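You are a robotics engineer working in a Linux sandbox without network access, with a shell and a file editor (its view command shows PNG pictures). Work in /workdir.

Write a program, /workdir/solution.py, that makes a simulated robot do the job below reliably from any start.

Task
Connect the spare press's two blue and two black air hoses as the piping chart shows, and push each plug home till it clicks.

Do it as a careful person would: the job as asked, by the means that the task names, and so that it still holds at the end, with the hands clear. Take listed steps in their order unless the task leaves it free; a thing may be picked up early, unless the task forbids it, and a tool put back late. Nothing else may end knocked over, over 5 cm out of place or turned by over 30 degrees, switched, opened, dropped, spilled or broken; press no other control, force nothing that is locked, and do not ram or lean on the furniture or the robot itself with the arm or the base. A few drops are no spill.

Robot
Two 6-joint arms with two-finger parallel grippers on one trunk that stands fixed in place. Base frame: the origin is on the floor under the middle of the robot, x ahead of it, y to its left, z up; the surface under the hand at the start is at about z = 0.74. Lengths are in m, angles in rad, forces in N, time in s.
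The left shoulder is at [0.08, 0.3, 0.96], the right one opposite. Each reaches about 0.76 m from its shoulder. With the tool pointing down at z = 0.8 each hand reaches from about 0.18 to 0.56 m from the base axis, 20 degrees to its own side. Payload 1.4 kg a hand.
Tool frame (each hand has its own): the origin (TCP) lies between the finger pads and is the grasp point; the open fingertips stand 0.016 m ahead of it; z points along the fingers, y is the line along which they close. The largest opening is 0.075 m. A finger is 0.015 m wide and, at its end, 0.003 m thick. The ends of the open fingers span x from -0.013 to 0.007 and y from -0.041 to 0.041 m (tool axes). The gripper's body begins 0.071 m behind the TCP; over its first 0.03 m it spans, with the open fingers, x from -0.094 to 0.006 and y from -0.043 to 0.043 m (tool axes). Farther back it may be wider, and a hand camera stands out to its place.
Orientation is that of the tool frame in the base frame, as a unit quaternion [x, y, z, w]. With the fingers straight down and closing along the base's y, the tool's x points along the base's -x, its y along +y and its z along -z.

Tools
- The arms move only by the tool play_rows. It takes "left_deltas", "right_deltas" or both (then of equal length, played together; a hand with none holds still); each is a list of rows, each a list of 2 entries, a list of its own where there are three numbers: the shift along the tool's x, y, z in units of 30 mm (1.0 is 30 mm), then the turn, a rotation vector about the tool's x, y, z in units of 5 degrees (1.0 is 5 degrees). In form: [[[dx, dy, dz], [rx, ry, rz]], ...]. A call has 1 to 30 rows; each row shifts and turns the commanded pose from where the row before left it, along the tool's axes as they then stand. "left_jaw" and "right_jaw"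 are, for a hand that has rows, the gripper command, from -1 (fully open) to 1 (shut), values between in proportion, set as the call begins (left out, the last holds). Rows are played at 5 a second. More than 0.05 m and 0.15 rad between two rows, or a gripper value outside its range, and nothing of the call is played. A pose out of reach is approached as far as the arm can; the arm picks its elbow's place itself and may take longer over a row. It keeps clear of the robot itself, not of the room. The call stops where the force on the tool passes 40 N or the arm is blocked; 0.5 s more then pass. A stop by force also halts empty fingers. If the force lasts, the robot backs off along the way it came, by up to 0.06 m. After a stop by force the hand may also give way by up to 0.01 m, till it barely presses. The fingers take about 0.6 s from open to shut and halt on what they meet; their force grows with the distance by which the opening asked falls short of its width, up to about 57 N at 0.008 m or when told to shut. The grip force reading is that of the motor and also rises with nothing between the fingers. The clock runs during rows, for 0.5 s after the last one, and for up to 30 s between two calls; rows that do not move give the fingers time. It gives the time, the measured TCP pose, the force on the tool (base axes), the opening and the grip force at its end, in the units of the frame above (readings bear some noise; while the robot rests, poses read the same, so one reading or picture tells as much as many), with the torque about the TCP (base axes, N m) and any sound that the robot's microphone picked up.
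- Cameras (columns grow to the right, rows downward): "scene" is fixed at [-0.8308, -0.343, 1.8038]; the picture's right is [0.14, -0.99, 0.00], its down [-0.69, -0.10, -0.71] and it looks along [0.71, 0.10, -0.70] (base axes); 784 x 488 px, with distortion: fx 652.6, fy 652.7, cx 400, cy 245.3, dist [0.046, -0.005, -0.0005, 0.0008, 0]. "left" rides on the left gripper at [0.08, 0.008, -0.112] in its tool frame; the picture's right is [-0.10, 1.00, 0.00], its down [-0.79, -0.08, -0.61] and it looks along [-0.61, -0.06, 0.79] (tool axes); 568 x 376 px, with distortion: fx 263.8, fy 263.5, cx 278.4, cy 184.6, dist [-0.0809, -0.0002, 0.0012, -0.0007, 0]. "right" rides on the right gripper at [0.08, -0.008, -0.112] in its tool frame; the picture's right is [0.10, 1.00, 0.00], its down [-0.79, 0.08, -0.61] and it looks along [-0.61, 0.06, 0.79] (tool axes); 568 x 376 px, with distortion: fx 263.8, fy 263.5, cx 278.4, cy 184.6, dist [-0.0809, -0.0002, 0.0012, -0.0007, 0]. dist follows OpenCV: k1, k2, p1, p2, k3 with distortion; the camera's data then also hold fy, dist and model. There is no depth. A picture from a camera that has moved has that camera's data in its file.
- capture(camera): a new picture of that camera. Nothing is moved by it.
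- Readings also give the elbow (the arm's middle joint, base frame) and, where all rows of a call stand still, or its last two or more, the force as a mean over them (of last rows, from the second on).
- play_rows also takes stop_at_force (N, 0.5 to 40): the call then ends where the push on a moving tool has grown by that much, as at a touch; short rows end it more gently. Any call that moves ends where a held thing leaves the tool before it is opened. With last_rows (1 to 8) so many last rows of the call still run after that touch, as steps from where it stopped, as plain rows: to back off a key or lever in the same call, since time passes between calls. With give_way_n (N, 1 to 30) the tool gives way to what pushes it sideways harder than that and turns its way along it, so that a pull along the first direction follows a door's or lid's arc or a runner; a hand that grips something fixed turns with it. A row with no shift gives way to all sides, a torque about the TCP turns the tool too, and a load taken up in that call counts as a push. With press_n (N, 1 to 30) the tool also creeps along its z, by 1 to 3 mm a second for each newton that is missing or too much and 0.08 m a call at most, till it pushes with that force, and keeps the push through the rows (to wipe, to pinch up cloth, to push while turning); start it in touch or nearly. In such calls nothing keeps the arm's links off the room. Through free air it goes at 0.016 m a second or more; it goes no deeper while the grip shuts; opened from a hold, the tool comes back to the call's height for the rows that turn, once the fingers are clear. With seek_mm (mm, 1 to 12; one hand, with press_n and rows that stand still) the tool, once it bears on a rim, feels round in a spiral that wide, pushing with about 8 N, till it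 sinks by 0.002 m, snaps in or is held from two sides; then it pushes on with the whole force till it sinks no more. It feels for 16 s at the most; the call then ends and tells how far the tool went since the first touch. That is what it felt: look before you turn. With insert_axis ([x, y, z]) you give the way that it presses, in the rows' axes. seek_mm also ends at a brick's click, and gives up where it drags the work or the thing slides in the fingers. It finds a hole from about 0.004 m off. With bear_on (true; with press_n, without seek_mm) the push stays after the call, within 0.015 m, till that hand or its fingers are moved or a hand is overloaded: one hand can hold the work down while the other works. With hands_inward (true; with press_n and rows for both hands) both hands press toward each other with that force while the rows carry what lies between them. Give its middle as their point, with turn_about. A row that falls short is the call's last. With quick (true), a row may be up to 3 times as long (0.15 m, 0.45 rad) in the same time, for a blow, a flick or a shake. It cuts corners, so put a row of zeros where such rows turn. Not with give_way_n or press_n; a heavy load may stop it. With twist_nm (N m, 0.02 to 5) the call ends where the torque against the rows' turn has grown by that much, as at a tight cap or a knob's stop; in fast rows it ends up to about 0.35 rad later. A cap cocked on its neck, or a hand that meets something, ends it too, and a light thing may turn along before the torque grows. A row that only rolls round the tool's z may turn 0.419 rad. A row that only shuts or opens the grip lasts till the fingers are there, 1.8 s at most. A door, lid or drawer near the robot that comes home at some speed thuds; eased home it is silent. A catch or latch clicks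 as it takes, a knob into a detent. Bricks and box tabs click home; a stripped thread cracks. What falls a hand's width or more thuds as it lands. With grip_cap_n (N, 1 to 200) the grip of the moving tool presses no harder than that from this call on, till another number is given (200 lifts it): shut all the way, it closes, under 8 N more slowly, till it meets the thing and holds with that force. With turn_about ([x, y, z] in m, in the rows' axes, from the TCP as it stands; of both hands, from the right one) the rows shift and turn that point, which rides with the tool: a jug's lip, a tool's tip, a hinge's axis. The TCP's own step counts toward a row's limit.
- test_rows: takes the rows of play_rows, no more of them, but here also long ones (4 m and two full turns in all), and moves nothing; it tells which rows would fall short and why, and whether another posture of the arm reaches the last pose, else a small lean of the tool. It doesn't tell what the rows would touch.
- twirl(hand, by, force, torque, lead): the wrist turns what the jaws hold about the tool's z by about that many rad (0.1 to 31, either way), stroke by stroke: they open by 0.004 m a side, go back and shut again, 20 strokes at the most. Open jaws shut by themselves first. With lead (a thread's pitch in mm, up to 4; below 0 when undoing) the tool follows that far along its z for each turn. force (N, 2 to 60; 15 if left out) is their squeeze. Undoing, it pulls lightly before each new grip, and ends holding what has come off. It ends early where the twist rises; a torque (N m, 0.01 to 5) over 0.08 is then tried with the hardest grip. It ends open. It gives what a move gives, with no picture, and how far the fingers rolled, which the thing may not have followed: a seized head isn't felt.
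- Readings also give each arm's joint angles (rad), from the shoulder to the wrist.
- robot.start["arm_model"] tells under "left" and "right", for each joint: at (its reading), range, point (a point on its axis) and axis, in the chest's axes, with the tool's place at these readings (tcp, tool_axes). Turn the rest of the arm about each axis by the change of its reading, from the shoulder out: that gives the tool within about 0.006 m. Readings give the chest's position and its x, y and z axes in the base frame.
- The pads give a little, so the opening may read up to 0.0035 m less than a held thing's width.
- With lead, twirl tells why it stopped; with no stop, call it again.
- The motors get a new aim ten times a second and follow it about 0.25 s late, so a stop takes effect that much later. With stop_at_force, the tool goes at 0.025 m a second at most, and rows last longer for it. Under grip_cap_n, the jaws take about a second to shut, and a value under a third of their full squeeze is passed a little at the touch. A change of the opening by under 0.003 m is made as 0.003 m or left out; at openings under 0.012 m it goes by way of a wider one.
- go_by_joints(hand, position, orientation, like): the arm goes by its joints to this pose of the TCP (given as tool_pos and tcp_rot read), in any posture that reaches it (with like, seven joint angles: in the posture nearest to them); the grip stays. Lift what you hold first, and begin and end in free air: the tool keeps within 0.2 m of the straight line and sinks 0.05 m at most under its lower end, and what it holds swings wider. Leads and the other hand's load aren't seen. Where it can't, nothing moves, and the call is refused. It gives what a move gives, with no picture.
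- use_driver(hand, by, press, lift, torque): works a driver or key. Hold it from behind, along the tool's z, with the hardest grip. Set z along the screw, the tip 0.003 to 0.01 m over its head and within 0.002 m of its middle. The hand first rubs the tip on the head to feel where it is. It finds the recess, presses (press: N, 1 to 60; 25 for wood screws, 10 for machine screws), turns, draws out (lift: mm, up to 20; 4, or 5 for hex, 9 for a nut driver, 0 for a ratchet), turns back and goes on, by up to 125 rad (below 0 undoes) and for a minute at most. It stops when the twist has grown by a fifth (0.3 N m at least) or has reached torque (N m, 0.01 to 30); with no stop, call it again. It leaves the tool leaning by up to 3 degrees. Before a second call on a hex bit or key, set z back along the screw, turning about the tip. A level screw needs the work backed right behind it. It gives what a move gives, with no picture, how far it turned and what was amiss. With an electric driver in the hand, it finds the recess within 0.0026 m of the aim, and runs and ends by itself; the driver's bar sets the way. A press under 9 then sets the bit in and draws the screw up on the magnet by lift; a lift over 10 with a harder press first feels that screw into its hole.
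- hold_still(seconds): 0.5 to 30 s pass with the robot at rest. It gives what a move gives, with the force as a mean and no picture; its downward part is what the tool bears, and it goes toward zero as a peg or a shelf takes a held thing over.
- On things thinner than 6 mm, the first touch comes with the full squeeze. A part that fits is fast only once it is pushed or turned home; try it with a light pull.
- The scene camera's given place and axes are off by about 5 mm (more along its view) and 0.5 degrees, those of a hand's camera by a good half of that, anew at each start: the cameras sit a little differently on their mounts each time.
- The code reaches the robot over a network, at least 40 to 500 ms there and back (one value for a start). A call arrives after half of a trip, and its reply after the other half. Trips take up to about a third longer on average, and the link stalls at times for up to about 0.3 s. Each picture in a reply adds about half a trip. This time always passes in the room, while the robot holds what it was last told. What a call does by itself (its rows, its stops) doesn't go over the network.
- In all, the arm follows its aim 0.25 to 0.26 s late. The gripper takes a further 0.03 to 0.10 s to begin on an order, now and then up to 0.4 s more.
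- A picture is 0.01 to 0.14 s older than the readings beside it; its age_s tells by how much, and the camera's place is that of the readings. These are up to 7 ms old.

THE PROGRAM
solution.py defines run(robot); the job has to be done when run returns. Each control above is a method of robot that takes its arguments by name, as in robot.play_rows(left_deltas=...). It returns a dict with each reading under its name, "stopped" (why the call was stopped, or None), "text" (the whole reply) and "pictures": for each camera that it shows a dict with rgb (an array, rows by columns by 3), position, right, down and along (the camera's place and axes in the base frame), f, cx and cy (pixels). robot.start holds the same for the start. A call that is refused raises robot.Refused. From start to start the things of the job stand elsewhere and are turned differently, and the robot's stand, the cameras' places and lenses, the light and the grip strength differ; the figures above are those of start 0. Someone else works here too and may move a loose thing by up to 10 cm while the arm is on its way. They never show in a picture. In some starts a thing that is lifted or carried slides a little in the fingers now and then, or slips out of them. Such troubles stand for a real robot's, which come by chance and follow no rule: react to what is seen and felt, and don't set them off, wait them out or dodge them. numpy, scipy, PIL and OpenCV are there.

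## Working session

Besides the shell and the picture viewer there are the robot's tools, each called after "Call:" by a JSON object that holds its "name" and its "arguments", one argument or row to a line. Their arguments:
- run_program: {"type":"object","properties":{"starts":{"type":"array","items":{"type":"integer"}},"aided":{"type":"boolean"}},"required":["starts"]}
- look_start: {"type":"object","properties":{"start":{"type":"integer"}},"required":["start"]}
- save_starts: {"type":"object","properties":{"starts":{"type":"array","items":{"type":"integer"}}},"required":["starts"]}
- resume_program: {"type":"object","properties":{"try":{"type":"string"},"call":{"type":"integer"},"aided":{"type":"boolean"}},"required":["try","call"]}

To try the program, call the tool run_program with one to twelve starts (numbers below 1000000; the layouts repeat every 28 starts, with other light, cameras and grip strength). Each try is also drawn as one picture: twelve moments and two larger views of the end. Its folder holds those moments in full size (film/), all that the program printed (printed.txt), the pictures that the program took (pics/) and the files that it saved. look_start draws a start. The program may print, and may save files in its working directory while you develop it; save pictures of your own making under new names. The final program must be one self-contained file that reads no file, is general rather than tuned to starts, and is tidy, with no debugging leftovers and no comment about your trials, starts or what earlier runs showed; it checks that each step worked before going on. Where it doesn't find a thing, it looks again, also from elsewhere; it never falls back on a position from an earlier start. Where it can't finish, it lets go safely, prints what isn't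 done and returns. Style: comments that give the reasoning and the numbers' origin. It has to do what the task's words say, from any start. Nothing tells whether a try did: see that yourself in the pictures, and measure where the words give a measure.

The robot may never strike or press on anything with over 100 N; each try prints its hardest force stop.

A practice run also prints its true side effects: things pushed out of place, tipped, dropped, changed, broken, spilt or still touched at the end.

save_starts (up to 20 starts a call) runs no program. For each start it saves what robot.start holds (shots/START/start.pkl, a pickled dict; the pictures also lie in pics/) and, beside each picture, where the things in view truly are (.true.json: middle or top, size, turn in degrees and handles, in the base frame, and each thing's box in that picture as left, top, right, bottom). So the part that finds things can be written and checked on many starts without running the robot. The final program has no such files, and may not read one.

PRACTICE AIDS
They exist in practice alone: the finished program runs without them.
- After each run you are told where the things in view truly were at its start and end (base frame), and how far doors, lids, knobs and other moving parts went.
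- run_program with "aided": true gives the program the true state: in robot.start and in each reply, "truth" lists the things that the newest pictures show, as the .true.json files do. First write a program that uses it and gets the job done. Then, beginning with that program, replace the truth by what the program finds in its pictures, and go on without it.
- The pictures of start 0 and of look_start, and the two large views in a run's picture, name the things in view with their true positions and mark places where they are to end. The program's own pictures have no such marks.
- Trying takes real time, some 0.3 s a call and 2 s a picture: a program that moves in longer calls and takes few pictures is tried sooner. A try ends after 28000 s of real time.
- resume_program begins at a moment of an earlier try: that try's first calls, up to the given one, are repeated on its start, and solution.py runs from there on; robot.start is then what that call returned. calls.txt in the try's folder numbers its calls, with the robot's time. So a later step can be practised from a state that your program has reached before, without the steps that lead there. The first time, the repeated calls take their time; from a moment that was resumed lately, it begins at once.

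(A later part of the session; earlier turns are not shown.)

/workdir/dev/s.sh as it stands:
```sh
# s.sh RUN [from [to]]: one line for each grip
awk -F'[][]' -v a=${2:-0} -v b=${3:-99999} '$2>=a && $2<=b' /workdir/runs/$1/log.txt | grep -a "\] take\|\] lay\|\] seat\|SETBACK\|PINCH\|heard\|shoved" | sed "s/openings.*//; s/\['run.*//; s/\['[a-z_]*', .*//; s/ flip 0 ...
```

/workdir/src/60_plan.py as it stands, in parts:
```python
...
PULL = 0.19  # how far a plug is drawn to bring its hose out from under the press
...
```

Call:
{"name": "run_program", "arguments": {
  "starts": [56,57,58,59,61,62,63,65,69,74],
  "aided": true
}}

```text
start 56: the program ran to its end; ended at 1888 s after 1135 calls; force stops 0; side effects: air hose blue2 is still touched; picture: runs/058_start56/film.png
truly, at the start (base frame, m): blue air hose middle [-0.107, -0.56, 0.744]; blue hose plug middle [-0.157, -0.459, 0.747], turned -166.0 degrees; blue hose plug middle [-0.117, -0.447, 0.747], turned -175.0 degrees; blue air hose middle [0.079, -0.566, 0.744]; blue hose plug middle [-0.007, -0.492, 0.747], turned -143.0 degrees; blue hose plug middle [0.026, -0.466, 0.747], turned -152.0 degrees; black air hose middle [0.493, -0.056, 0.744]; black hose plug middle [0.587, -0.12, 0.747], turned 42.0 degrees; black hose plug middle [0.557, -0.15, 0.747], turned 34.0 degrees; black air hose middle [0.328, -0.044, 0.744]; black hose plug middle [0.431, -0.091, 0.747], turned 52.0 degrees; black hose plug middle [0.407, -0.125, 0.747], turned 44.0 degrees; spare press middle [0.329, -0.386, 0.787], turned -123.0 degrees; piping chart middle [0.461, -0.59, 0.873], turned -131.0 degrees
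truly, at the end (base frame, m): blue air hose middle [0.254, -0.215, 0.769]; blue hose plug middle [0.368, -0.206, 0.785], turned -117.0 degrees; blue hose plug middle [0.306, -0.316, 0.786], turned -123.0 degrees; blue air hose middle [0.172, -0.41, 0.789]; blue hose plug middle [0.192, -0.517, 0.786], turned 56.0 degrees; blue hose plug middle [0.288, -0.347, 0.786], turned 63.0 degrees; black air hose middle [0.141, -0.403, 0.776]; black hose plug middle [0.211, -0.482, 0.786], turned 56.0 degrees; black hose plug middle [0.254, -0.406, 0.786], turned 63.0 degrees; black air hose middle [0.23, -0.263, 0.771]; black hose plug middle [0.272, -0.375, 0.786], turned 54.0 degrees; black hose plug middle [0.349, -0.24, 0.785], turned 63.0 degrees; spare press middle [0.341, -0.396, 0.787], turned -120.0 degrees; piping chart middle [0.461, -0.59, 0.873], turned -131.0 degrees
All eight plugs have clicked home.
cpu 99 moves 5 shift [ 4.  1. 16.]

start 57: the program ran to its end; ended at 3308 s after 1730 calls; force stops 0; side effects: none; picture: runs/058_start57/film.png
truly, at the start (base frame, m): blue air hose middle [0.4, 0.07, 0.744]; blue hose plug middle [0.344, -0.029, 0.747], turned -47.0 degrees; blue hose plug middle [0.314, -0.002, 0.747], turned -51.0 degrees; blue air hose middle [0.464, 0.17, 0.745]; blue hose plug middle [0.391, 0.084, 0.747], turned -53.0 degrees; blue hose plug middle [0.366, 0.116, 0.747], turned -61.0 degrees; black air hose middle [-0.085, 0.634, 0.746]; black hose plug middle [-0.022, 0.729, 0.747], turned 133.0 degrees; black hose plug middle [0.007, 0.7, 0.747], turned 125.0 degrees; black air hose middle [-0.041, 0.572, 0.744]; black hose plug middle [0.051, 0.639, 0.747], turned 112.0 degrees; black hose plug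 middle [0.068, 0.601, 0.747], turned 105.0 degrees; spare press middle [0.278, 0.456, 0.787], turned -37.0 degrees; piping chart middle [0.438, 0.612, 0.873], turned -48.0 degrees
truly, at the end (base frame, m): blue air hose middle [0.423, 0.123, 0.753]; blue hose plug middle [0.351, 0.264, 0.747], turned -159.0 degrees; blue hose plug middle [0.484, 0.173, 0.749], turned -149.0 degrees; blue air hose middle [0.117, 0.426, 0.777]; blue hose plug middle [0.225, 0.466, 0.786], turned 140.0 degrees; blue hose plug middle [0.123, 0.542, 0.785], turned 146.0 degrees; black air hose middle [0.16, 0.403, 0.775]; black hose plug middle [0.28, 0.425, 0.785], turned 138.0 degrees; black hose plug middle [0.155, 0.518, 0.785], turned 146.0 degrees; black air hose middle [0.446, 0.078, 0.762]; black hose plug middle [0.538, 0.033, 0.75], turned -29.0 degrees; black hose plug middle [0.555, 0.132, 0.748], turned -56.0 degrees; spare press middle [0.309, 0.492, 0.787], turned -37.0 degrees; piping chart middle [0.445, 0.623, 0.873], turned -44.0 degrees
Not done: black plug in port RIGHT B, black plug in port 4, blue plug in port RIGHT A, blue plug in port 2
cpu 144 moves 11 shift [ 1. 10. 45.]

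start 58: the program ran to its end; ended at 1667 s after 874 calls; force stops 0; side effects: none; picture: runs/058_start58/film.png
truly, at the start (base frame, m): blue air hose middle [0.35, -0.299, 0.748]; blue hose plug middle [0.239, -0.319, 0.747], turned -90.0 degrees; blue hose plug middle [0.24, -0.276, 0.747], turned -92.0 degrees; blue air hose middle [0.419, -0.265, 0.746]; blue hose plug middle [0.34, -0.195, 0.747], turned -136.0 degrees; blue hose plug middle [0.314, -0.23, 0.747], turned -114.0 degrees; black air hose middle [0.276, 0.312, 0.744]; black hose plug middle [0.388, 0.296, 0.747], turned 69.0 degrees; black hose plug middle [0.375, 0.258, 0.747], turned 61.0 degrees; black air hose middle [0.393, 0.362, 0.744]; black hose plug middle [0.506, 0.377, 0.747], turned 85.0 degrees; black hose plug middle [0.503, 0.337, 0.747], turned 77.0 degrees; spare press middle [0.517, -0.001, 0.787], turned -87.0 degrees; piping chart middle [0.72, -0.017, 0.873], turned -91.0 degrees
truly, at the end (base frame, m): blue air hose middle [0.367, -0.094, 0.781]; blue hose plug middle [0.447, 0.012, 0.786], turned -83.0 degrees; blue hose plug middle [0.457, -0.183, 0.786], turned -92.0 degrees; blue air hose middle [0.346, 0.106, 0.779]; blue hose plug middle [0.445, 0.048, 0.786], turned 89.0 degrees; blue hose plug middle [0.439, 0.175, 0.786], turned 94.0 degrees; black air hose middle [0.353, 0.052, 0.774]; black hose plug middle [0.449, -0.02, 0.786], turned 88.0 degrees; black hose plug middle [0.441, 0.135, 0.785], turned 96.0 degrees; black air hose middle [0.351, -0.094, 0.775]; black hose plug middle [0.455, -0.143, 0.785], turned 87.0 degrees; black hose plug middle [0.451, -0.055, 0.785], turned 93.0 degrees
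All eight plugs have clicked home.
cpu 73 moves 6 shift [-0.  1.  1.]

start 59: the program ran to its end; ended at 1465 s after 935 calls; force stops 0; side effects: none; picture: runs/058_start59/film.png
truly, at the start (base frame, m): blue air hose middle [-0.06, -0.519, 0.744]; blue hose plug middle [-0.172, -0.507, 0.747], turned -109.0 degrees; blue hose plug middle [-0.161, -0.467, 0.747], turned -117.0 degrees; blue air hose middle [0.088, -0.678, 0.744]; blue hose plug middle [0.022, -0.587, 0.747], turned -157.0 degrees; blue hose plug middle [0.059, -0.569, 0.747], turned -165.0 degrees; black air hose middle [0.493, -0.057, 0.744]; black hose plug middle [0.588, -0.12, 0.747], turned 43.0 degrees; black hose plug middle [0.557, -0.149, 0.747], turned 35.0 degrees; black air hose middle [0.415, -0.084, 0.744]; black hose plug middle [0.492, -0.168, 0.747], turned 30.0 degrees; black hose plug middle [0.457, -0.189, 0.747], turned 22.0 degrees; spare press middle [0.308, -0.402, 0.787], turned -130.0 degrees; piping chart middle [0.434, -0.576, 0.873], turned -134.0 degrees
truly, at the end (base frame, m): blue air hose middle [0.264, -0.245, 0.773]; blue hose plug middle [0.311, -0.349, 0.786], turned 52.0 degrees; blue hose plug middle [0.38, -0.242, 0.785], turned 59.0 degrees; blue air hose middle [0.168, -0.42, 0.774]; blue hose plug middle [0.186, -0.543, 0.786], turned 51.0 degrees; blue hose plug middle [0.291, -0.379, 0.785], turned 59.0 degrees; black air hose middle [0.238, -0.291, 0.785]; black hose plug middle [0.274, -0.406, 0.786], turned 53.0 degrees; black hose plug middle [0.358, -0.275, 0.786], turned 59.0 degrees; black air hose middle [0.143, -0.42, 0.78]; black hose plug middle [0.207, -0.51, 0.786], turned 56.0 degrees; black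 hose plug middle [0.255, -0.436, 0.786], turned 58.0 degrees; spare press middle [0.342, -0.431, 0.787], turned -123.0 degrees; piping chart middle [0.452, -0.585, 0.873], turned -129.0 degrees
All eight plugs have clicked home.
cpu 79 moves 6 shift [ 7.  0. 45.]

start 61: the program ran to its end; ended at 1646 s after 978 calls; force stops 0; side effects: none; picture: runs/058_start61/film.png
truly, at the start (base frame, m): blue hose plug middle [-0.179, -0.479, 0.747], turned -131.0 degrees; blue air hose middle [0.045, -0.657, 0.744]; black air hose middle [0.493, -0.056, 0.744]; black hose plug middle [0.587, -0.12, 0.747], turned 42.0 degrees; black hose plug middle [0.557, -0.15, 0.747], turned 34.0 degrees; black air hose middle [0.392, -0.084, 0.744]; black hose plug middle [0.486, -0.148, 0.747], turned 42.0 degrees; black hose plug middle [0.456, -0.177, 0.747], turned 34.0 degrees; spare press middle [0.325, -0.383, 0.787], turned -128.0 degrees; piping chart middle [0.483, -0.569, 0.873], turned -143.0 degrees
truly, at the end (base frame, m): blue air hose middle [0.259, -0.218, 0.773]; blue hose plug middle [0.31, -0.32, 0.786], turned 56.0 degrees; blue hose plug middle [0.375, -0.211, 0.785], turned 60.0 degrees; blue air hose middle [0.172, -0.404, 0.774]; blue hose plug middle [0.193, -0.518, 0.786], turned 52.0 degrees; blue hose plug middle [0.292, -0.351, 0.785], turned 62.0 degrees; black air hose middle [0.235, -0.266, 0.785]; black hose plug middle [0.276, -0.379, 0.786], turned 56.0 degrees; black hose plug middle [0.355, -0.245, 0.786], turned 62.0 degrees; black air hose middle [0.146, -0.399, 0.781]; black hose plug middle [0.213, -0.485, 0.786], turned 58.0 degrees; black hose plug middle [0.258, -0.409, 0.786], turned 60.0 degrees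; spare press middle [0.345, -0.401, 0.787], turned -121.0 degrees; piping chart middle [0.492, -0.576, 0.873], turned -140.0 degrees
All eight plugs have clicked home.
cpu 74 moves 4 shift [ 7.  2. 29.]

start 62: the program ran to its end; ended at 1958 s after 1263 calls; force stops 0; side effects: none; picture: runs/058_start62/film.png
truly, at the start (base frame, m): blue air hose middle [0.332, -0.343, 0.744]; blue hose plug middle [0.22, -0.352, 0.747], turned -99.0 degrees; blue hose plug middle [0.224, -0.311, 0.747], turned -106.0 degrees; blue air hose middle [0.445, -0.302, 0.744]; blue hose plug middle [0.338, -0.264, 0.747], turned -123.0 degrees; blue hose plug middle [0.359, -0.228, 0.747], turned -131.0 degrees; black air hose middle [0.388, 0.409, 0.744]; black hose plug middle [0.5, 0.43, 0.747], turned 87.0 degrees; black hose plug middle [0.5, 0.389, 0.747], turned 80.0 degrees; black air hose middle [0.357, 0.318, 0.744]; black hose plug middle [0.47, 0.329, 0.747], turned 82.0 degrees; black hose plug middle [0.466, 0.287, 0.747], turned 74.0 degrees; spare press middle [0.495, 0.034, 0.787], turned -96.0 degrees
truly, at the end (base frame, m): blue air hose middle [0.343, 0.167, 0.779]; blue hose plug middle [0.432, 0.093, 0.786], turned 79.0 degrees; blue hose plug middle [0.446, 0.22, 0.786], turned 85.0 degrees; blue air hose middle [0.333, -0.03, 0.784]; blue hose plug middle [0.406, -0.136, 0.786], turned 78.0 degrees; blue hose plug middle [0.428, 0.058, 0.786], turned 85.0 degrees; black air hose middle [0.36, 0.002, 0.77]; black hose plug middle [0.41, -0.097, 0.786], turned -100.0 degrees; black hose plug middle [0.42, -0.009, 0.786], turned 76.0 degrees; black air hose middle [0.342, 0.114, 0.775]; black hose plug middle [0.424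, 0.026, 0.785], turned 76.0 degrees; black hose plug middle [0.441, 0.18, 0.785], turned 86.0 degrees; spare press middle [0.496, 0.034, 0.787], turned -96.0 degrees
All eight plugs have clicked home.
cpu 120 moves 14 shift [ 0. -4. -2.]

start 63: the program ran to its end; ended at 1922 s after 906 calls; force stops 0; side effects: none; picture: runs/058_start63/film.png
truly, at the start (base frame, m): blue air hose middle [0.337, -0.285, 0.744]; blue hose plug middle [0.229, -0.32, 0.747], turned -87.0 degrees; blue hose plug middle [0.224, -0.279, 0.747], turned -93.0 degrees; blue air hose middle [0.415, -0.319, 0.748]; blue hose plug middle [0.311, -0.363, 0.747], turned -80.0 degrees; blue hose plug middle [0.304, -0.327, 0.747], turned -81.0 degrees; black air hose middle [0.268, 0.375, 0.746]; black hose plug middle [0.369, 0.427, 0.747], turned 104.0 degrees; black hose plug middle [0.38, 0.388, 0.747], turned 96.0 degrees; black air hose middle [0.295, 0.311, 0.744]; black hose plug middle [0.405, 0.339, 0.747], turned 90.0 degrees; black hose plug middle [0.407, 0.297, 0.747], turned 83.0 degrees; spare press middle [0.49, 0.014, 0.787], turned -77.0 degrees
truly, at the end (base frame, m): blue air hose middle [0.337, -0.285, 0.744]; blue hose plug middle [0.229, -0.32, 0.747], turned -85.0 degrees; blue hose plug middle [0.224, -0.278, 0.747], turned -93.0 degrees; blue air hose middle [0.443, -0.502, 0.744]; blue hose plug middle [0.481, -0.605, 0.739], turned 17.0 degrees; blue hose plug middle [0.467, -0.612, 0.743], turned 14.0 degrees; black air hose middle [0.318, 0.036, 0.778]; black hose plug middle [0.425, -0.018, 0.786], turned 100.0 degrees; black hose plug middle [0.39, 0.134, 0.786], turned 105.0 degrees; black air hose middle [0.342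, -0.117, 0.775]; black hose plug middle [0.452, -0.138, 0.785], turned 99.0 degrees; black hose plug middle [0.433, -0.052, 0.785], turned 101.0 degrees; spare press middle [0.49, 0.014, 0.787], turned -77.0 degrees
Not done: blue plug in port LEFT A, blue plug in port 1, blue plug in port RIGHT A, blue plug in port 2
cpu 92 moves 10 shift [-0. -0. -2.]

start 65: the program ran to its end; ended at 1448 s after 819 calls; force stops 0; side effects: none; picture: runs/058_start65/film.png
truly, at the start (base frame, m): blue air hose middle [0.397, 0.055, 0.744]; blue hose plug middle [0.314, -0.021, 0.747], turned -60.0 degrees; blue hose plug middle [0.293, 0.013, 0.747], turned -68.0 degrees; blue air hose middle [0.365, 0.192, 0.744]; blue hose plug middle [0.359, 0.079, 0.747], turned -16.0 degrees; blue hose plug middle [0.319, 0.089, 0.747], turned -25.0 degrees; black air hose middle [-0.161, 0.597, 0.744]; black hose plug middle [-0.073, 0.669, 0.747], turned 117.0 degrees; black hose plug middle [-0.054, 0.633, 0.747], turned 109.0 degrees; black air hose middle [-0.062, 0.566, 0.744]; black hose plug middle [0.01, 0.654, 0.747], turned 128.0 degrees; black hose plug middle [0.036, 0.622, 0.747], turned 120.0 degrees; spare press middle [0.239, 0.46, 0.787], turned -53.0 degrees; piping chart middle [0.443, 0.583, 0.873], turned -45.0 degrees
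truly, at the end (base frame, m): blue air hose middle [0.212, 0.323, 0.782]; blue hose plug middle [0.339, 0.306, 0.786], turned 127.0 degrees; blue hose plug middle [0.212, 0.454, 0.786], turned 133.0 degrees; blue air hose middle [0.075, 0.466, 0.778]; blue hose plug middle [0.188, 0.481, 0.786], turned 128.0 degrees; blue hose plug middle [0.105, 0.578, 0.786], turned 132.0 degrees; black air hose middle [0.116, 0.431, 0.773]; black hose plug middle [0.233, 0.429, 0.785], turned 124.0 degrees; black hose plug middle [0.131, 0.547, 0.785], turned 133.0 degrees; black air hose middle [0.2, 0.311, 0.779]; black hose plug middle [0.313, 0.337, 0.786], turned 125.0 degrees; black hose plug middle [0.256, 0.403, 0.785], turned 131.0 degrees; spare press middle [0.275, 0.488, 0.787], turned -49.0 degrees; piping chart middle [0.443, 0.583, 0.873], turned -45.0 degrees
All eight plugs have clicked home.
cpu 66 moves 4 shift [ 4.  6. 40.]

start 69: the program ran to its end; ended at 2454 s after 1089 calls; force stops 0; side effects: none; picture: runs/058_start69/film.png
truly, at the start (base frame, m): blue air hose middle [0.359, 0.106, 0.744]; blue hose plug middle [0.292, 0.014, 0.747], turned -49.0 degrees; blue hose plug middle [0.263, 0.046, 0.747], turned -57.0 degrees; blue air hose middle [0.449, 0.292, 0.748]; blue hose plug middle [0.435, 0.18, 0.747], turned -20.0 degrees; blue hose plug middle [0.394, 0.194, 0.748], turned -31.0 degrees; black air hose middle [-0.085, 0.635, 0.744]; black hose plug middle [-0.021, 0.729, 0.747], turned 133.0 degrees; black hose plug middle [0.008, 0.699, 0.747], turned 125.0 degrees; black air hose middle [-0.031, 0.554, 0.744]; black hose plug middle [0.042, 0.641, 0.747], turned 126.0 degrees; black hose plug middle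 [0.068, 0.608, 0.747], turned 118.0 degrees; spare press middle [0.247, 0.447, 0.787], turned -49.0 degrees; piping chart middle [0.459, 0.595, 0.873], turned -44.0 degrees
truly, at the end (base frame, m): blue air hose middle [0.061, 0.46, 0.779]; blue hose plug middle [0.177, 0.463, 0.786], turned 122.0 degrees; blue air hose middle [0.184, 0.303, 0.782]; blue hose plug middle [0.309, 0.274, 0.786], turned 120.0 degrees; blue hose plug middle [0.197, 0.434, 0.786], turned 128.0 degrees; black air hose middle [0.1, 0.427, 0.775]; black hose plug middle [0.216, 0.407, 0.785], turned 122.0 degrees; black air hose middle [0.171, 0.293, 0.778]; spare press middle [0.264, 0.461, 0.787], turned -55.0 degrees
Not done: black plug in port 3
cpu 96 moves 3 shift [-6. -1. 25.]

start 74: the program ran to its end; ended at 2248 s after 1197 calls; force stops 0; side effects: air hose blue2 is still touched; picture: runs/058_start74/film.png
truly, at the start (base frame, m): blue air hose middle [-0.04, -0.552, 0.747]; blue hose plug middle [-0.152, -0.525, 0.747], turned -118.0 degrees; blue hose plug middle [-0.132, -0.489, 0.747], turned -126.0 degrees; blue air hose middle [0.116, -0.523, 0.744]; blue hose plug middle [0.001, -0.525, 0.747], turned -86.0 degrees; blue hose plug middle [0.008, -0.486, 0.747], turned -89.0 degrees; black air hose middle [0.493, -0.056, 0.746]; black hose plug middle [0.588, -0.12, 0.747], turned 43.0 degrees; black hose plug middle [0.559, -0.148, 0.747], turned 35.0 degrees; black air hose middle [0.418, -0.065, 0.744]; black hose plug middle [0.495, -0.149, 0.747], turned 28.0 degrees; black hose plug middle [0.46, -0.17, 0.747], turned 22.0 degrees; spare press middle [0.279, -0.438, 0.789], turned -137.0 degrees; piping chart middle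 [0.486, -0.559, 0.873], turned -130.0 degrees
truly, at the end (base frame, m): blue air hose middle [0.238, -0.26, 0.771]; blue hose plug middle [0.27, -0.369, 0.786], turned 43.0 degrees; blue hose plug middle [0.354, -0.275, 0.785], turned 50.0 degrees; blue air hose middle [0.118, -0.436, 0.794]; blue hose plug middle [0.246, -0.396, 0.785], turned -132.0 degrees; blue hose plug middle [0.116, -0.542, 0.785], turned 47.0 degrees; black air hose middle [0.494, -0.052, 0.744]; black hose plug middle [0.591, -0.117, 0.747], turned 42.0 degrees; black hose plug middle [0.546, -0.153, 0.747], turned 30.0 degrees; black air hose middle [0.016, -0.48, 0.757]; black hose plug middle [0.027, -0.61, 0.747], turned -165.0 degrees; black hose plug middle [0.141, -0.513, 0.786], turned -128.0 degrees; spare press middle [0.288, -0.455, 0.787], turned -132.0 degrees; piping chart middle [0.486, -0.559, 0.873], turned -130.0 degrees
Not done: black plug in port LEFT B, black plug in port 3, black plug in port 4
cpu 104 moves 6 shift [ 5.  8. 17.]
```

```bash
cd /workdir; cat > dev/b.sh <<'E'
# b.sh NNN: only the grips with trouble, for all runs of a batch
for r in /workdir/runs/$1_*; do n=$(basename $r); echo "$n: $(sh /workdir/dev/s.sh $n | grep -c take) grips"; sh /workdir/dev/s.sh $n | uniq -f1 | grep -a '!!\|DRAG\|low\|thud\|pop\|PULL' | cut -c1-220; grep -a "SLID\|stopped in" $r/log.txt | cut -c1-90; done
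E
sh dev/b.sh 058
```

```text
058_start56: 18 grips
[117] take blue (-343,-62,-26) right p12 c0.73 | !! the fingers hold no plug, or more than one 
[162] take blue (-331,-44,-11) right p6 c0.62 | seat LEFT A | !! sits badly in the fingers  | lay (-400,-200,75) low
[271] take blue (-479,-59,61) left p24 c1.09 | !! does not show in the fingers  | lay (-520,-120,59) low
[343] take blue (-533,-114,53) left p24 c0.22 | seat LEFT A | !! a pose is out of reach  | lay (-520,-120,59) low
[401] take blue (-512,-115,65) left p24 c0.10 | seat LEFT A | !! sits badly in the fingers  | lay (-520,-119,59) low
[723]   SLID [ 0.   0.   0.   0.5 -0.   0.6]
058_start57: 23 grips
[555] take black (402,-258,-59) left p12 c0.41 | PINCH 0.17 | lay (402,-153,15)  | !! a pose is out of reach  | lay (359,-39,-59) low
[714] take black (248,-120,-42) left p12 c0.91 | seat 4 | !! does not go into port 4  | lay (319,-39,-45) low
[809] take black (266,-85,-38) left p12 c0.61 | seat 4 | !! sits badly in the fingers  | lay (279,-39,-29) low
[892] take black (242,-80,-30) left p12 c0.79 | seat 4 | !! does not go into port 4  | lay (279,-39,-29) low
[983] take black (241,-79,-28) left p6 c0.78 | seat 4 | !! does not go into port 4  | lay (279,-40,-29) low
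[1334] take blue (344,-46,-35) left p12 c0.15 | seat RIGHT A | !! does not go into port RIGHT A  | lay (359,-79,-45) low
[1589] take black (157,-128,-41) left p18 c0.64 | PINCH 0.068 | pop | lay (294,-257,-75) DRAG | !! a plug was heard to pop out 
[1683] take black (162,-127,-71) left p24 c0.62 | PINCH 0.068 | lay (359,-187,0)  | pop | pop | !! a plug was heard to pop out 
058_start58: 14 grips
058_start59: 14 grips
[94] take blue (290,-229,-136) right p12 c0.13 | PINCH 0.17 | lay (-440,-209,0)  | !! a pose is out of reach  | lay (319,-280,-135) low
[526]   SLID [ 0.   0.   0.  -0.5  0.  -0.5]
058_start61: 13 grips
[91] take blue (365,-235,-161) right p12 c0.40 | PINCH 0.17 | lay (-400,-209,0)  | !! a pose is out of reach  | lay (359,-280,-135) low
[255] take blue (-347,-167,58) right p12 c0.93 | seat 1 | !! does not go into port 1  | lay (-400,-200,75) low
058_start62: 23 grips
[403] take black (505,-207,51) right flip 1 p12 c0.05 | PINCH 0.17 | !! the hose is not where it was 
058_start63: 15 grips
[206] take black (352,-121,-59) right p12 c0.96 | seat 4 | !! does not go into port 4  | lay (0,-159,45) low
[526] take blue (500,-153,7) right p12 c0.15 | PINCH 0.17 | lay (-171,-171,45)  | !! a pose is out of reach  | lay (439,-160,0) low
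[582] take blue (406,-183,69) right p12 c0.14 | PINCH 0.17 | lay (-206,-202,75)  | !! a pose is out of reach  | lay (399,-160,14) low
[635] take blue (388,-158,20) right p12 c0.26 | PINCH 0.17 | lay (-206,-202,75)  | !! a pose is out of reach  | lay (399,-160,14) low
[685] take blue (442,-178,-55) right p12 c0.10 | PINCH 0.17 | lay (-171,-171,45)  | !! a pose is out of reach  | lay (439,-159,-29) low
[754] take blue (429,-158,-11) right p12 c0.15 | PINCH 0.17 | lay (-206,-202,75)  | !! a pose is out of reach  | lay (439,-159,-14) low
[808] take blue (465,-194,-46) right p12 c0.53 | PINCH 0.17 | lay (-171,-171,45)  | !! a pose is out of reach  | lay (439,-160,-29) low
[872] take blue (438,-139,-46) right p12 c0.03 | PINCH 0.164 | lay (-171,-201,75)  | !! a pose is out of reach  | lay (479,-119,-45) low
058_start65: 12 grips
058_start69: 18 grips
[832] shoved None -0.0227 F 19.2066 | !! a plug has come out 
[876] !! no plug can be taken 
058_start74: 20 grips
[36] take blue (265,-124,-144) right p18 c0.97 | lay (280,39,-90) PULL 0.19
[333] take blue (-361,-145,49) right p12 c1.07 | seat 1 | !! sits badly in the fingers  | lay (-280,-120,45) low
[759] take black (226,-106,-20) right p0 c0.05 | seat 4 | !! the arm fell short  | lay (279,-79,-29) low
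[818] take black (265,-87,-24) right p0 c0.01 | seat 4 | !! the arm fell short  | lay (279,-79,-29) low
[881] take black (269,-85,-25) right p0 c0.00 | seat 4 | !! the arm fell short  | lay (279,-79,-29) low
[940] take black (270,-83,-27) right p0 c0.03 | seat 4 | !! the arm fell short  | lay (279,-79,-29) low
[998] take black (243,-144,-12) right p0 c0.00 | PINCH 0.068 | lay (334,-177,-74) DRAG
[1039] take black (291,-109,-37) right p0 c0.00 | seat 4 | !! the arm fell short  | lay (319,-79,-45) low
[1096] take black (295,-89,-33) right p0 c0.00 | seat 4 | !! the arm fell short  | lay (319,-79,-45) low
[1154] take black (296,-88,-33) right p0 c0.01 | seat 4 | !! the arm fell short  | lay (319,-79,-45) low
```

```bash
cd /workdir && wc -l src/*.py && cat src/70_job.py
```

```text
   163 src/10_kin.py
   172 src/20_cam.py
   139 src/30_press.py
   190 src/35_plug.py
   183 src/40_arm.py
   324 src/50_bench.py
   189 src/60_plan.py
   369 src/65_hands.py
   423 src/70_job.py
  2152 total


# ---------------------------------------------------------------- the job

MOST_SETBACKS, MOST_MOVES, MOST_PULLS = 24, 24, 4  # a job without trouble takes 2 to 6 moves
MOST_SHIFT = 0.04  # the press may be moved by 5 cm, and seating the plugs may add a little


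def viewpoint(hand, place, height=0.96, turn=0.0, pitch=0.0):
    """A tool frame from which the camera has the place on the table above the fingers in its picture."""
    x, y = place[:2] - arm_base(hand)[:2]
    return from_polar(hand, np.array([np.clip(np.arctan2(y, x), -2.3, 2.3), np.clip(np.hypot(x, y) - 0.02, 0.24, 0.43),
                                      height, turn, pitch, 0.0]))


class Job:
    def __init__(self, robot):
        self.bench = Bench(robot)
        self.last_end = {}  # for each colour, the end of the press toward which a hose was moved last
        self.moves = dict.fromkeys(PORT_U, 0)  # how often a plug has been laid ready for each port
        self.calibrated, self.pulls = False, 0
        self.setbacks = dict.fromkeys(COLOURS, 0)
        self.stale = None  # the points of the table that want a new look; None for all

    def calibrate_cameras(self):
        for arm in self.bench.arms.values():
            arm.mount, _ = fit_mount(arm.look(), arm.given_mount)

    def find_press(self):
        bench = self.bench
        for bearing in (None, -30, 40, 0, 75, -55):
            for hand, arm in bench.arms.items():
                if bearing is not None:
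                    bench.use(hand)
                    bench.travel(arm, from_polar(hand, np.array([bearing * DEG * SIDE[hand], 0.25, 0.99, 0, 0, 0])), 0.02)
                if bench.look(arm, search=True).view is not None:
                    return
        raise Setback('the press is nowhere to be seen')

    def calibrate_arms(self):
        bench = self.bench
        for hand in sorted(SIDE, key=lambda hand: np.linalg.norm(bench.place[:2] - arm_base(hand)[:2])):
            if np.linalg.norm(bench.place[:2] - arm_base(hand)[:2]) < 0.62:
                arm = bench.use(hand)
                for u, height, turn, pitch in ((-0.1, 0.95, 0, 0), (0, 0.92, 30, 10), (0.1, 0.95, 0, 0), (0, 0.92, -30, 0)):
                    bench.travel(arm, viewpoint(hand, apply(bench.press, (u, -0.03, 0)), height, turn * DEG, pitch * DEG), 0.02)
                    bench.look(arm, search=True)
        bench.chart = bench.press

    def zone(self, us, vs):
        """Points that cover that part of the table, in the press's frame."""
        u, v = np.meshgrid(np.arange(min(us), max(us) + MM, 0.025), np.arange(min(vs), max(vs) + MM, 0.025))
        X = apply(self.bench.press, np.c_[u.ravel(), v.ravel(), np.full(u.size, LYING_Z - TABLE)])
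        return X[self.bench.room(X) > 0]

    def scan(self, X):
        """Looks at the points from above, each time from where most of the rest shows."""
        bench, views = self.bench, []
        if not len(X):
            return
        for hand, arm in bench.arms.items():
            poses = from_polar(hand, np.array([(SIDE[hand] * bearing * DEG, distance, 0.96, turn * DEG, 0, 0) for bearing in range(-60, 136, 15)
                                               for distance in (0.23, 0.3, 0.37, 0.44) for turn in (-60, 0, 60)]))
            for pose in poses[(bench.clearance(hand, poses, 0.02) > 0.04) & (poses[:, 1, 3] * SIDE[hand] > -0.05)]:
                camera = pose @ arm.mount
                # A plug has to show as a whole.
                shown = np.linalg.norm(X - camera[:3, 3], axis=1) < 0.45
                for d in patch((-20, 20), (-20, 20)):
                    shown &= bench.in_sight(arm.shot, X + d, camera)
                views.append((arm, pose, shown))
        rest = np.ones(len(X), bool)
        while True:
            arm, pose, shown = max(views, key=lambda view: (view[2] & rest).mean() / (1 + np.linalg.norm(view[0].pose[:3, 3] - view[1][:3, 3])))
            if (shown & rest).mean() <= 0.015:
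                return
            bench.travel(bench.use(arm.hand), pose, 0.02)
            bench.look(arm)
            rest &= ~shown

    def pinches(self, paths, port, anchor, otherwise):
        """Ways to take the hoses themselves, with their costs. otherwise is that of the best way to take a plug."""
        bench, colour = self.bench, COLOUR_OF[port]
        if not anchor:  # a loose hose is best held at its waist, and must not be mistaken for a seated one
            seated = [apply(bench.press, mouth(other) - [0, LEG / 2, 0]) for other in bench.plugged if COLOUR_OF[other] == colour]
            stretches = [(stretch, 40 * (WAIST - stretch.back) + (not stretch.side) * DRAGGING / 2)
                         for path in paths for stretch in bench.stretches(colour, path, WAIST - 0.01)
                         if all(np.linalg.norm(stretch.place - place) > 0.14 for place in seated)]
        elif otherwise > 2 * REGRIP:
            if not paths:  # the loose end is out of sight, so the hose is followed from its port
                start = bench.press @ port_frame(anchor, HOME)
                start[2, 3] = LYING_Z
                paths = [bench.trace(Stretch(colour, start))[0][::-1]]
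            stretches = [(stretch, REGRIP + 20 * (HOSE_LENGTH - stretch.slack)) for stretch in bench.stretches(colour, paths[0], 0.26)]
        else:
            stretches = []
        return [(cost + more, grip) for stretch, more in stretches for grip, cost in grips_for(bench, stretch)]

    def choose(self, plugs, port, direct, anchor):
        """The best way to bring one of the plugs nearer to the port: a grip, and where to lay it, or None to seat it."""
        bench, options, grips = self.bench, [], []
        ways, side = seaters(bench, port) if direct else {}, np.sign(PORT_U[port])
        paths, fuss = [], 0 if anchor else np.clip(15 - 1.5 * self.moves[port], 0, 12)
        for plug in plugs:
            path, bend = bench.trace(plug)
            paths.append(path)
            # Once this plug is seated, the other has to lie beyond the port, where the hand has room. It does if the
            # hose bends that way, uncrossed, and is drawn in from there. Each move in vain makes that count less.
            inward = bend == side or side * apply(inverse(plug.pose), path[-1])[1] > -0.008
            u, v, _ = apply(inverse(bench.press), path[-1]) - mouth(port) + [0, LEG, 0]
            inside = rescale(side * u * min(LEG / np.hypot(u, v), 1), 0.11, 0.05)
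            unseen = not any(np.linalg.norm(other.place - path[-1]) < 0.04 for other in bench.loose if other.colour == plug.colour)
            # A plug that is turned far while its hose stays lying throws a loop in it.
            coiled = rescale(np.arccos(unit(plug.pose[:3, 0]) @ bench.press[:3, 1]), 70 * DEG, 115 * DEG)
            for grip, cost in grips_for(bench, plug):
                grips.append((cost + (0 if anchor else DRAGGING), grip))
                if (grip.hand, grip.pitch) in ways and not grip.flip and not grip.roll:
                    options.append((cost + ways[grip.hand, grip.pitch] - min(ways.values())
                                    + fuss * max(inward, inside, unseen, coiled), grip, None))
        if min((cost for cost, _, _ in options), default=np.inf) > REGRIP:
            grips += self.pinches(paths, port, anchor, min((cost for cost, _ in grips), default=np.inf))
            best = {(grip.hand, grip.flip, bool(grip.plug.back)): (cost, grip) for cost, grip in sorted(grips, key=lambda item: -item[0])}
            spots = Spots(bench, anchor)
            for cost, grip in best.values():
                spot, more = spots.best(grip, port)
                options.append((cost + more, grip, spot))
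        if not options or not np.isfinite(min(option[0] for option in options)):
            raise Setback('no plug can be taken')
        return min(options, key=lambda option: option[0])[1:]

    def bring(self, plugs, port, direct=False, anchor=None):
        """Moves one of the plugs toward the port, and with direct into it, if that suits. anchor holds its other end."""
        bench = self.bench
        grip, spot = self.choose(plugs, port, direct, anchor)
        handling, before = Handling(bench, grip), apply(grip.plug.pose, (0.5 * grip.plug.back, 0, 0))
        try:
            if grip.plug.back:
                handling.pinch()
                bench.forget_hose(grip.plug.colour, grip.plug.path)
            else:
                handling.take(spot is None)
            if spot is None:
                handling.seat(port)
            else:
                self.moves[port] += 1
                if anchor and grip.plug.back:
                    handling.drag(spot)
                else:
                    handling.lay(spot, anchor is None)
        except Setback:
            bench.failed.append(grip)
            handling.give_up(anchor)
            raise
        X = self.zone((-0.56, 0.56), (-0.4, 0.16))
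        after = apply(bench.press, mouth(port)) if spot is None else spot[:3, 3]
        self.stale = X[(np.linalg.norm(X - before, axis=1) < 0.17) | (np.linalg.norm(X - after, axis=1) < 0.28)]

    def free_hose(self):
        """Pulls at a hose that runs under the press. Returns False if there is none."""
        bench, options = self.bench, []
        for plug in bench.loose:
            u, v, _ = apply(inverse(bench.press), bench.trace(plug)[0]).T
            under = (np.abs(u) < PLATE_U) & (np.abs(v) < PLATE_V)
            if not under.any():
                continue
            side, i = np.sign(u[0]), under.argmax()
            # It is pulled along the press's length, since across that the press would ride along on the hose.
            # Once most of it is out, only the corner is left on it.
            if side * u[0] < PLATE_U + PULL:
                pulls = [(0, (side * (PLATE_U + 0.07), v[under].max() - 0.025), PULL)]
            else:
                pulls = [(slant, (u[i], v[i]) + (0.008 * i - 0.02) * np.array([side * np.cos(slant), -np.sin(slant)]), 0.1)
                         for slant in np.array([35, 50, 65]) * DEG]
            for slant, place, length in pulls:
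                start = bench.press @ frame(spin(2, np.arccos(side) - side * slant), (*place, LYING_Z - TABLE))
                for grip, cost in grips_for(bench, plug):
                    poses = shifted(grip.frame(start), np.outer((0, length), start[:3, 0]) + 0.025 * UP)
                    ends = tightness(bench.clearance(grip.hand, poses, 0.014)) + strain(bench.arms[grip.hand].angles(poses), 0.3)
                    # The outer leg comes first: drawn across it, the inner one would jam.
                    options.append((cost + ends.max() - 60 * (side * u[i] + v[i]) - slant, grip, start, length))
        cost, grip, start, length = min(options, key=lambda option: option[0], default=(np.inf, None, None, None))
        if cost == np.inf:
            return False
        self.pulls += 1
        handling = Handling(bench, grip)
        try:
            handling.take()
            handling.draw_out(start, length)
        except Setback:
            bench.failed.append(grip)
            handling.give_up(None)
            raise
        bench.doubt_press(0.005)
        X = self.zone((-0.56, 0.56), (-0.4, 0.16))
        self.scan(X[np.linalg.norm(X - start[:3, 3], axis=1) < 0.27])
        return True

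    def room_wanted(self):
        """How far each end of the press should go back for the hand to fit between the ports and the platform."""
        bench, start = self.bench, self.bench.place
        ports = [port for port in PORT_U if port not in bench.plugged]
        best = -np.inf, None
        for left, right in sorted(np.ndindex(9, 9), key=lambda steps: sum(steps) + max(steps)):
            left, right = 0.006 * left, 0.006 * right
            moved = bench.chart @ frame(spin(2, (right - left) / 0.36), (0, (left + right) / 2, 0))
            if left + right > 2 * MOST_SHIFT:
                continue
            bench.place = np.r_[moved[:2, 3], heading_of(moved[:3, 0])]
            room = min(max(seat_room(bench, hand, port, SEAT_PITCHES[1]) for hand in SIDE) for port in ports)
            best = max(best, (room, (left, right)))
            if room > 0.011:
                break
        bench.place = start
        return best[1]

    def shove(self, target, sense, distance, port=None):
        """Slides the press back (sense 1) or forward, with the side of the shut fingers against that point of it."""
        bench, way, options = self.bench, sense * self.bench.press[:3, 1], []
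        for hand in SIDE:
            for facing in (1, -1):
                point = np.array([-3, 4.5 * facing * sense, 6]) * MM
                for pitch in (0.0, 12 * DEG, -8 * DEG):
                    R = attitude(heading_of(facing * bench.press[:3, 0]), pitch)
                    line = frame(R, apply(bench.press, target) - R @ point)
                    q = bench.arms[hand].angles(shifted(line, distance * way))
                    room = bench.clearance(hand, shifted(line, np.outer([-0.012], way)), SHUT, port)[0]
                    if room > (0.002 if sense > 0 else -0.02) and joint_room(q) > 0:  # the chart's boxes are generous
                        aim = q + jacobian(hand, q, point).T @ way * 24 / STIFFNESS
                        options.append((min(room, 0.012) * 40 + min(joint_room(aim), 0.4) - abs(pitch), hand, line, point))
        if not options:
            raise Setback('the press cannot be reached')
        _, hand, line, point = max(options, key=lambda option: option[0])
        arm, near = bench.use(hand), -0.009 * way
        bench.travel(arm, shifted(line, near + 0.06 * UP), SHUT)
        before = bench.press
        bench.look(arm)
        line = bench.press @ inverse(before) @ line
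        arm.follow([shifted(line, near + z * UP) for z in (0.03, 0.012)], 0.012)
        arm.settle(shifted(line, near), 1.5 * MM)
        arm.follow([line], 0.012, free=False)
        for force in (4, 9):
            arm.push(line, point, force * way)
        start = last = way @ apply(arm.pose, point)
        for _ in range(30):  # the force eases off as the press moves, or it would run on
            arm.push(line, point, force * way)
            now = way @ apply(arm.pose, point)
            moved = now - start - 0.25 * MM * (force - 9)  # so much the arm gives, unread
            if moved > distance - 5 * MM or force > 26:
                break
            force, last = force + 1.2 - 0.16 * (now - last) / MM - 0.6 * (moved > 3 * MM), now
        arm.relax()
        arm.follow([shifted(arm.pose, -0.012 * way), shifted(arm.pose, -0.012 * way + 0.05 * UP)], 0.012, free=False)
        bench.press_slid(target[0], sense * max(moved, 0))
        self.stale = self.zone((-0.3, 0.3), (-0.1, 0.16))
        self.look_at_press(arm, target[0] / 2)

    def look_at_press(self, arm, u=0.0):
        bench = self.bench
        for turn in (0, 30, -30):
            bench.travel(arm, viewpoint(arm.hand, apply(bench.press, (u, -0.03, 0)), 0.95, turn * DEG), 0.02)
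            if bench.look(arm, search=True).view is not None:
                return
        raise Setback('the press is out of sight')

    def make_room(self):
        bench, wanted = self.bench, np.array(self.room_wanted())
        for _ in range(8):
            now = inverse(bench.chart) @ bench.press
            short = wanted - apply(now, [(-0.18, 0, 0), (0.18, 0, 0)])[:, 1]
            room = min(max(seat_room(bench, hand, port, SEAT_PITCHES[1]) for hand in SIDE) for port in PORT_U)
            spare = MOST_SHIFT - np.linalg.norm(now[:2, 3])
            if room > 0.009 or short.max() < 0.003 or spare < 0.004:
                return
            port = ('LEFT A', 'RIGHT A')[short.argmax()]
            self.shove(mouth(port), 1, min(short.max() + 0.004, 0.03, spare / 0.5), port)

    def draw_back(self):
        """If the press has slid too far back, pushes it forward at the cylinder that is farther from the platform."""
        bench = self.bench
        excess = (inverse(bench.chart) @ bench.press)[1, 3] - MOST_SHIFT
        if excess > 0.005:
            ends = [np.array([u, 0.053, 0.05]) for u in (-0.18, 0.18)]
            far = max(ends, key=lambda end: next(gaps_to([PLATFORM], apply(bench.press, end)))[0])
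            self.shove(far, -1, min(excess / 0.5 + 0.005, 0.03))

    def across(self, plug):
        return apply(inverse(self.bench.press), plug.place)[0]

    def separate(self, colour, plugs):
        """Works toward having one hose of the colour at each end of the press. Returns False if that is so.

        There is then no doubt which plugs belong together, and no hose has to be dragged past the ports.
        """
        ports = {np.sign(PORT_U[outer]): outer for kind, outer, _ in HOSES if kind == colour}
        ends = {side: [plug for plug in plugs if side * self.across(plug) > 0] for side in ports}
        full = max(ports, key=lambda side: (len(ends[side]), side != self.last_end.get(colour)))
        many, few = ends[full], ends[-full]
        gap, a, b = min(((np.linalg.norm(a.place - b.place), a, b) for a in many for b in few),
                        key=lambda pair: pair[0], default=(np.inf, None, None))
        if not few:
            chosen, end = many, -full
        elif len(many) > 2:
            chosen, end = few + [min(many, key=lambda plug: np.linalg.norm(plug.bend - b.bend))], -full
        elif gap < (0.2 if len(plugs) == 4 else 0.3):
            chosen, end = ([a], full) if abs(self.across(a)) < abs(self.across(b)) else (few, -full)
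        else:
            return False
        self.last_end[colour] = end
        self.bring(chosen, ports[end])
        return True

    def step(self, colour):
        """Does the next thing that is wanted for the hoses of that colour."""
        bench = self.bench
        plugs = [plug for plug in bench.loose if plug.colour == colour]
        hoses = [ports for kind, *ports in HOSES if kind == colour and not bench.plugged.issuperset(ports)]
        # A hose that is begun comes first, and then the one that was moved last, as it lies on top.
        ports = min(hoses, key=lambda ports: (bench.plugged.isdisjoint(ports), np.sign(PORT_U[ports[0]]) != self.last_end.get(colour)))
        # The outer port comes first, so that the other plug trails on the open table beyond the press's end.
        port, other = sorted(ports, key=lambda port: port in bench.plugged)
        if other in bench.plugged:
            bend = apply(bench.press, mouth(other) - [0, LEG, 0])
            mates = [plug for plug in plugs if len(hoses) == 1 or np.linalg.norm(plug.bend - bend) < 0.24
                     or self.across(plug) * np.sign(PORT_U[other]) > 0.1]
            self.bring(sorted(mates, key=lambda plug: np.linalg.norm(plug.bend - bend))[:1], port, True, other)
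        elif len(hoses) == 1:
            self.bring(plugs, port, True)
        elif not self.separate(colour, plugs):
            self.bring([plug for plug in plugs if self.across(plug) * PORT_U[port] > 0], port, True)

    def inspect(self):
        """Looks the ports over, and takes up again any that twice shows empty and never plugged."""
        bench, empty = self.bench, dict.fromkeys(self.bench.plugged, 0)
        for arm in bench.arms.values():
            arm.pops = 0
        for u, turn in ((-0.09, 0), (0.09, 0), (-0.14, 30), (0.14, -30), (0, 0)):
            if not empty:
                return
            place = apply(bench.press, (u, -0.06, 0))
            arm = bench.use(min(SIDE, key=lambda hand: np.linalg.norm(place - arm_base(hand))))
            bench.travel(arm, viewpoint(arm.hand, place, 0.95, turn * DEG), 0.02)
            shot = bench.look(arm)
            for port in list(empty):
                verdict = shows_plug(shot, port, COLOUR_OF[port])
                empty[port] += verdict is not None
                if verdict:
                    del empty[port]
        bench.plugged -= {port for port, count in empty.items() if count > 1}

    def survey(self, colour):
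        """Looks again where things may have moved, and after a setback all over, farther out too if a plug is missing."""
        bench = self.bench
        if self.stale is not None:
            self.scan(self.stale)
            return
        self.scan(self.zone((-0.52, 0.52), (-0.36, 0.12)))
        if sum(plug.colour == colour for plug in bench.loose) < bench.unplugged(colour):
            X = self.zone((-0.66, 0.66), (-0.52, 0.24))
            u, v, _ = apply(inverse(bench.press), X).T
            table = np.maximum(bench.ground['table'], 1 - bench.ground['seen'])
            self.scan(X[((np.abs(u) > 0.52) | (np.abs(v + 0.12) > 0.24)) & (blur(table, 8)[cells_of(X)] > 0.5)])

    def prepare(self):
        if not self.calibrated:
            self.calibrate_cameras()
            self.find_press()
            self.calibrate_arms()
            self.calibrated = True
        self.scan(self.zone((-0.52, 0.52), (-0.36, 0.12)))
        while self.pulls < MOST_PULLS and self.free_hose():
            pass
        self.stale = []
        self.make_room()

    def rank(self, colour):
        """Which colour comes first. One that gives trouble waits.

        Black does, as its ports lie between the blue ones. But the blue hose on the right spans so far that it hangs
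        free: laid over the black ones, it would stay caught on the platform's corner, if that is near.
        """
        u, v, _ = apply(inverse(self.bench.press), (PLATFORM[1, 0], PLATFORM[0, 1], 0))
        return self.setbacks[colour] // 5, colour != ('blue' if 0 < u < 0.25 and v > -0.25 else 'black')

    def work(self):
        """Goes on from a fresh look after each setback, till the job is done or there is no hope of it."""
        bench, prepared = self.bench, False
        while sum(self.setbacks.values()) < MOST_SETBACKS and sum(self.moves.values()) < MOST_MOVES:
            wanted, colour = {COLOUR_OF[port] for port in PORT_U if port not in bench.plugged}, COLOURS[0]
            try:
                if not prepared:
                    self.prepare()
                    prepared = True
                colour = min(wanted or COLOURS, key=self.rank)
                if any(arm.pops for arm in bench.arms.values()):
                    self.inspect()
                    raise Setback('a plug was heard to pop out')
                if wanted:
                    self.survey(colour)
                    self.step(colour)
                else:
                    self.draw_back()
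                    self.inspect()
                    if len(bench.plugged) == len(PORT_U):
                        return
                    raise Setback('a plug has come out')
            except Setback as why:
                print(f'Setback: {why}')
                self.setbacks[colour] += 1
                self.stale = None

    def finish(self):
        for arm in self.bench.arms.values():
            try:
                self.bench.park(arm)
            except Setback as why:
                print(f'The {arm.hand} arm could not be parked: {why}')
        missing = [f'{colour} plug in port {port}' for port, colour in COLOUR_OF.items() if port not in self.bench.plugged]
        print('Not done: ' + ', '.join(missing) if missing else 'All eight plugs have clicked home.')


def run(robot):
    job = Job(robot)
    job.work()
    job.finish()
```

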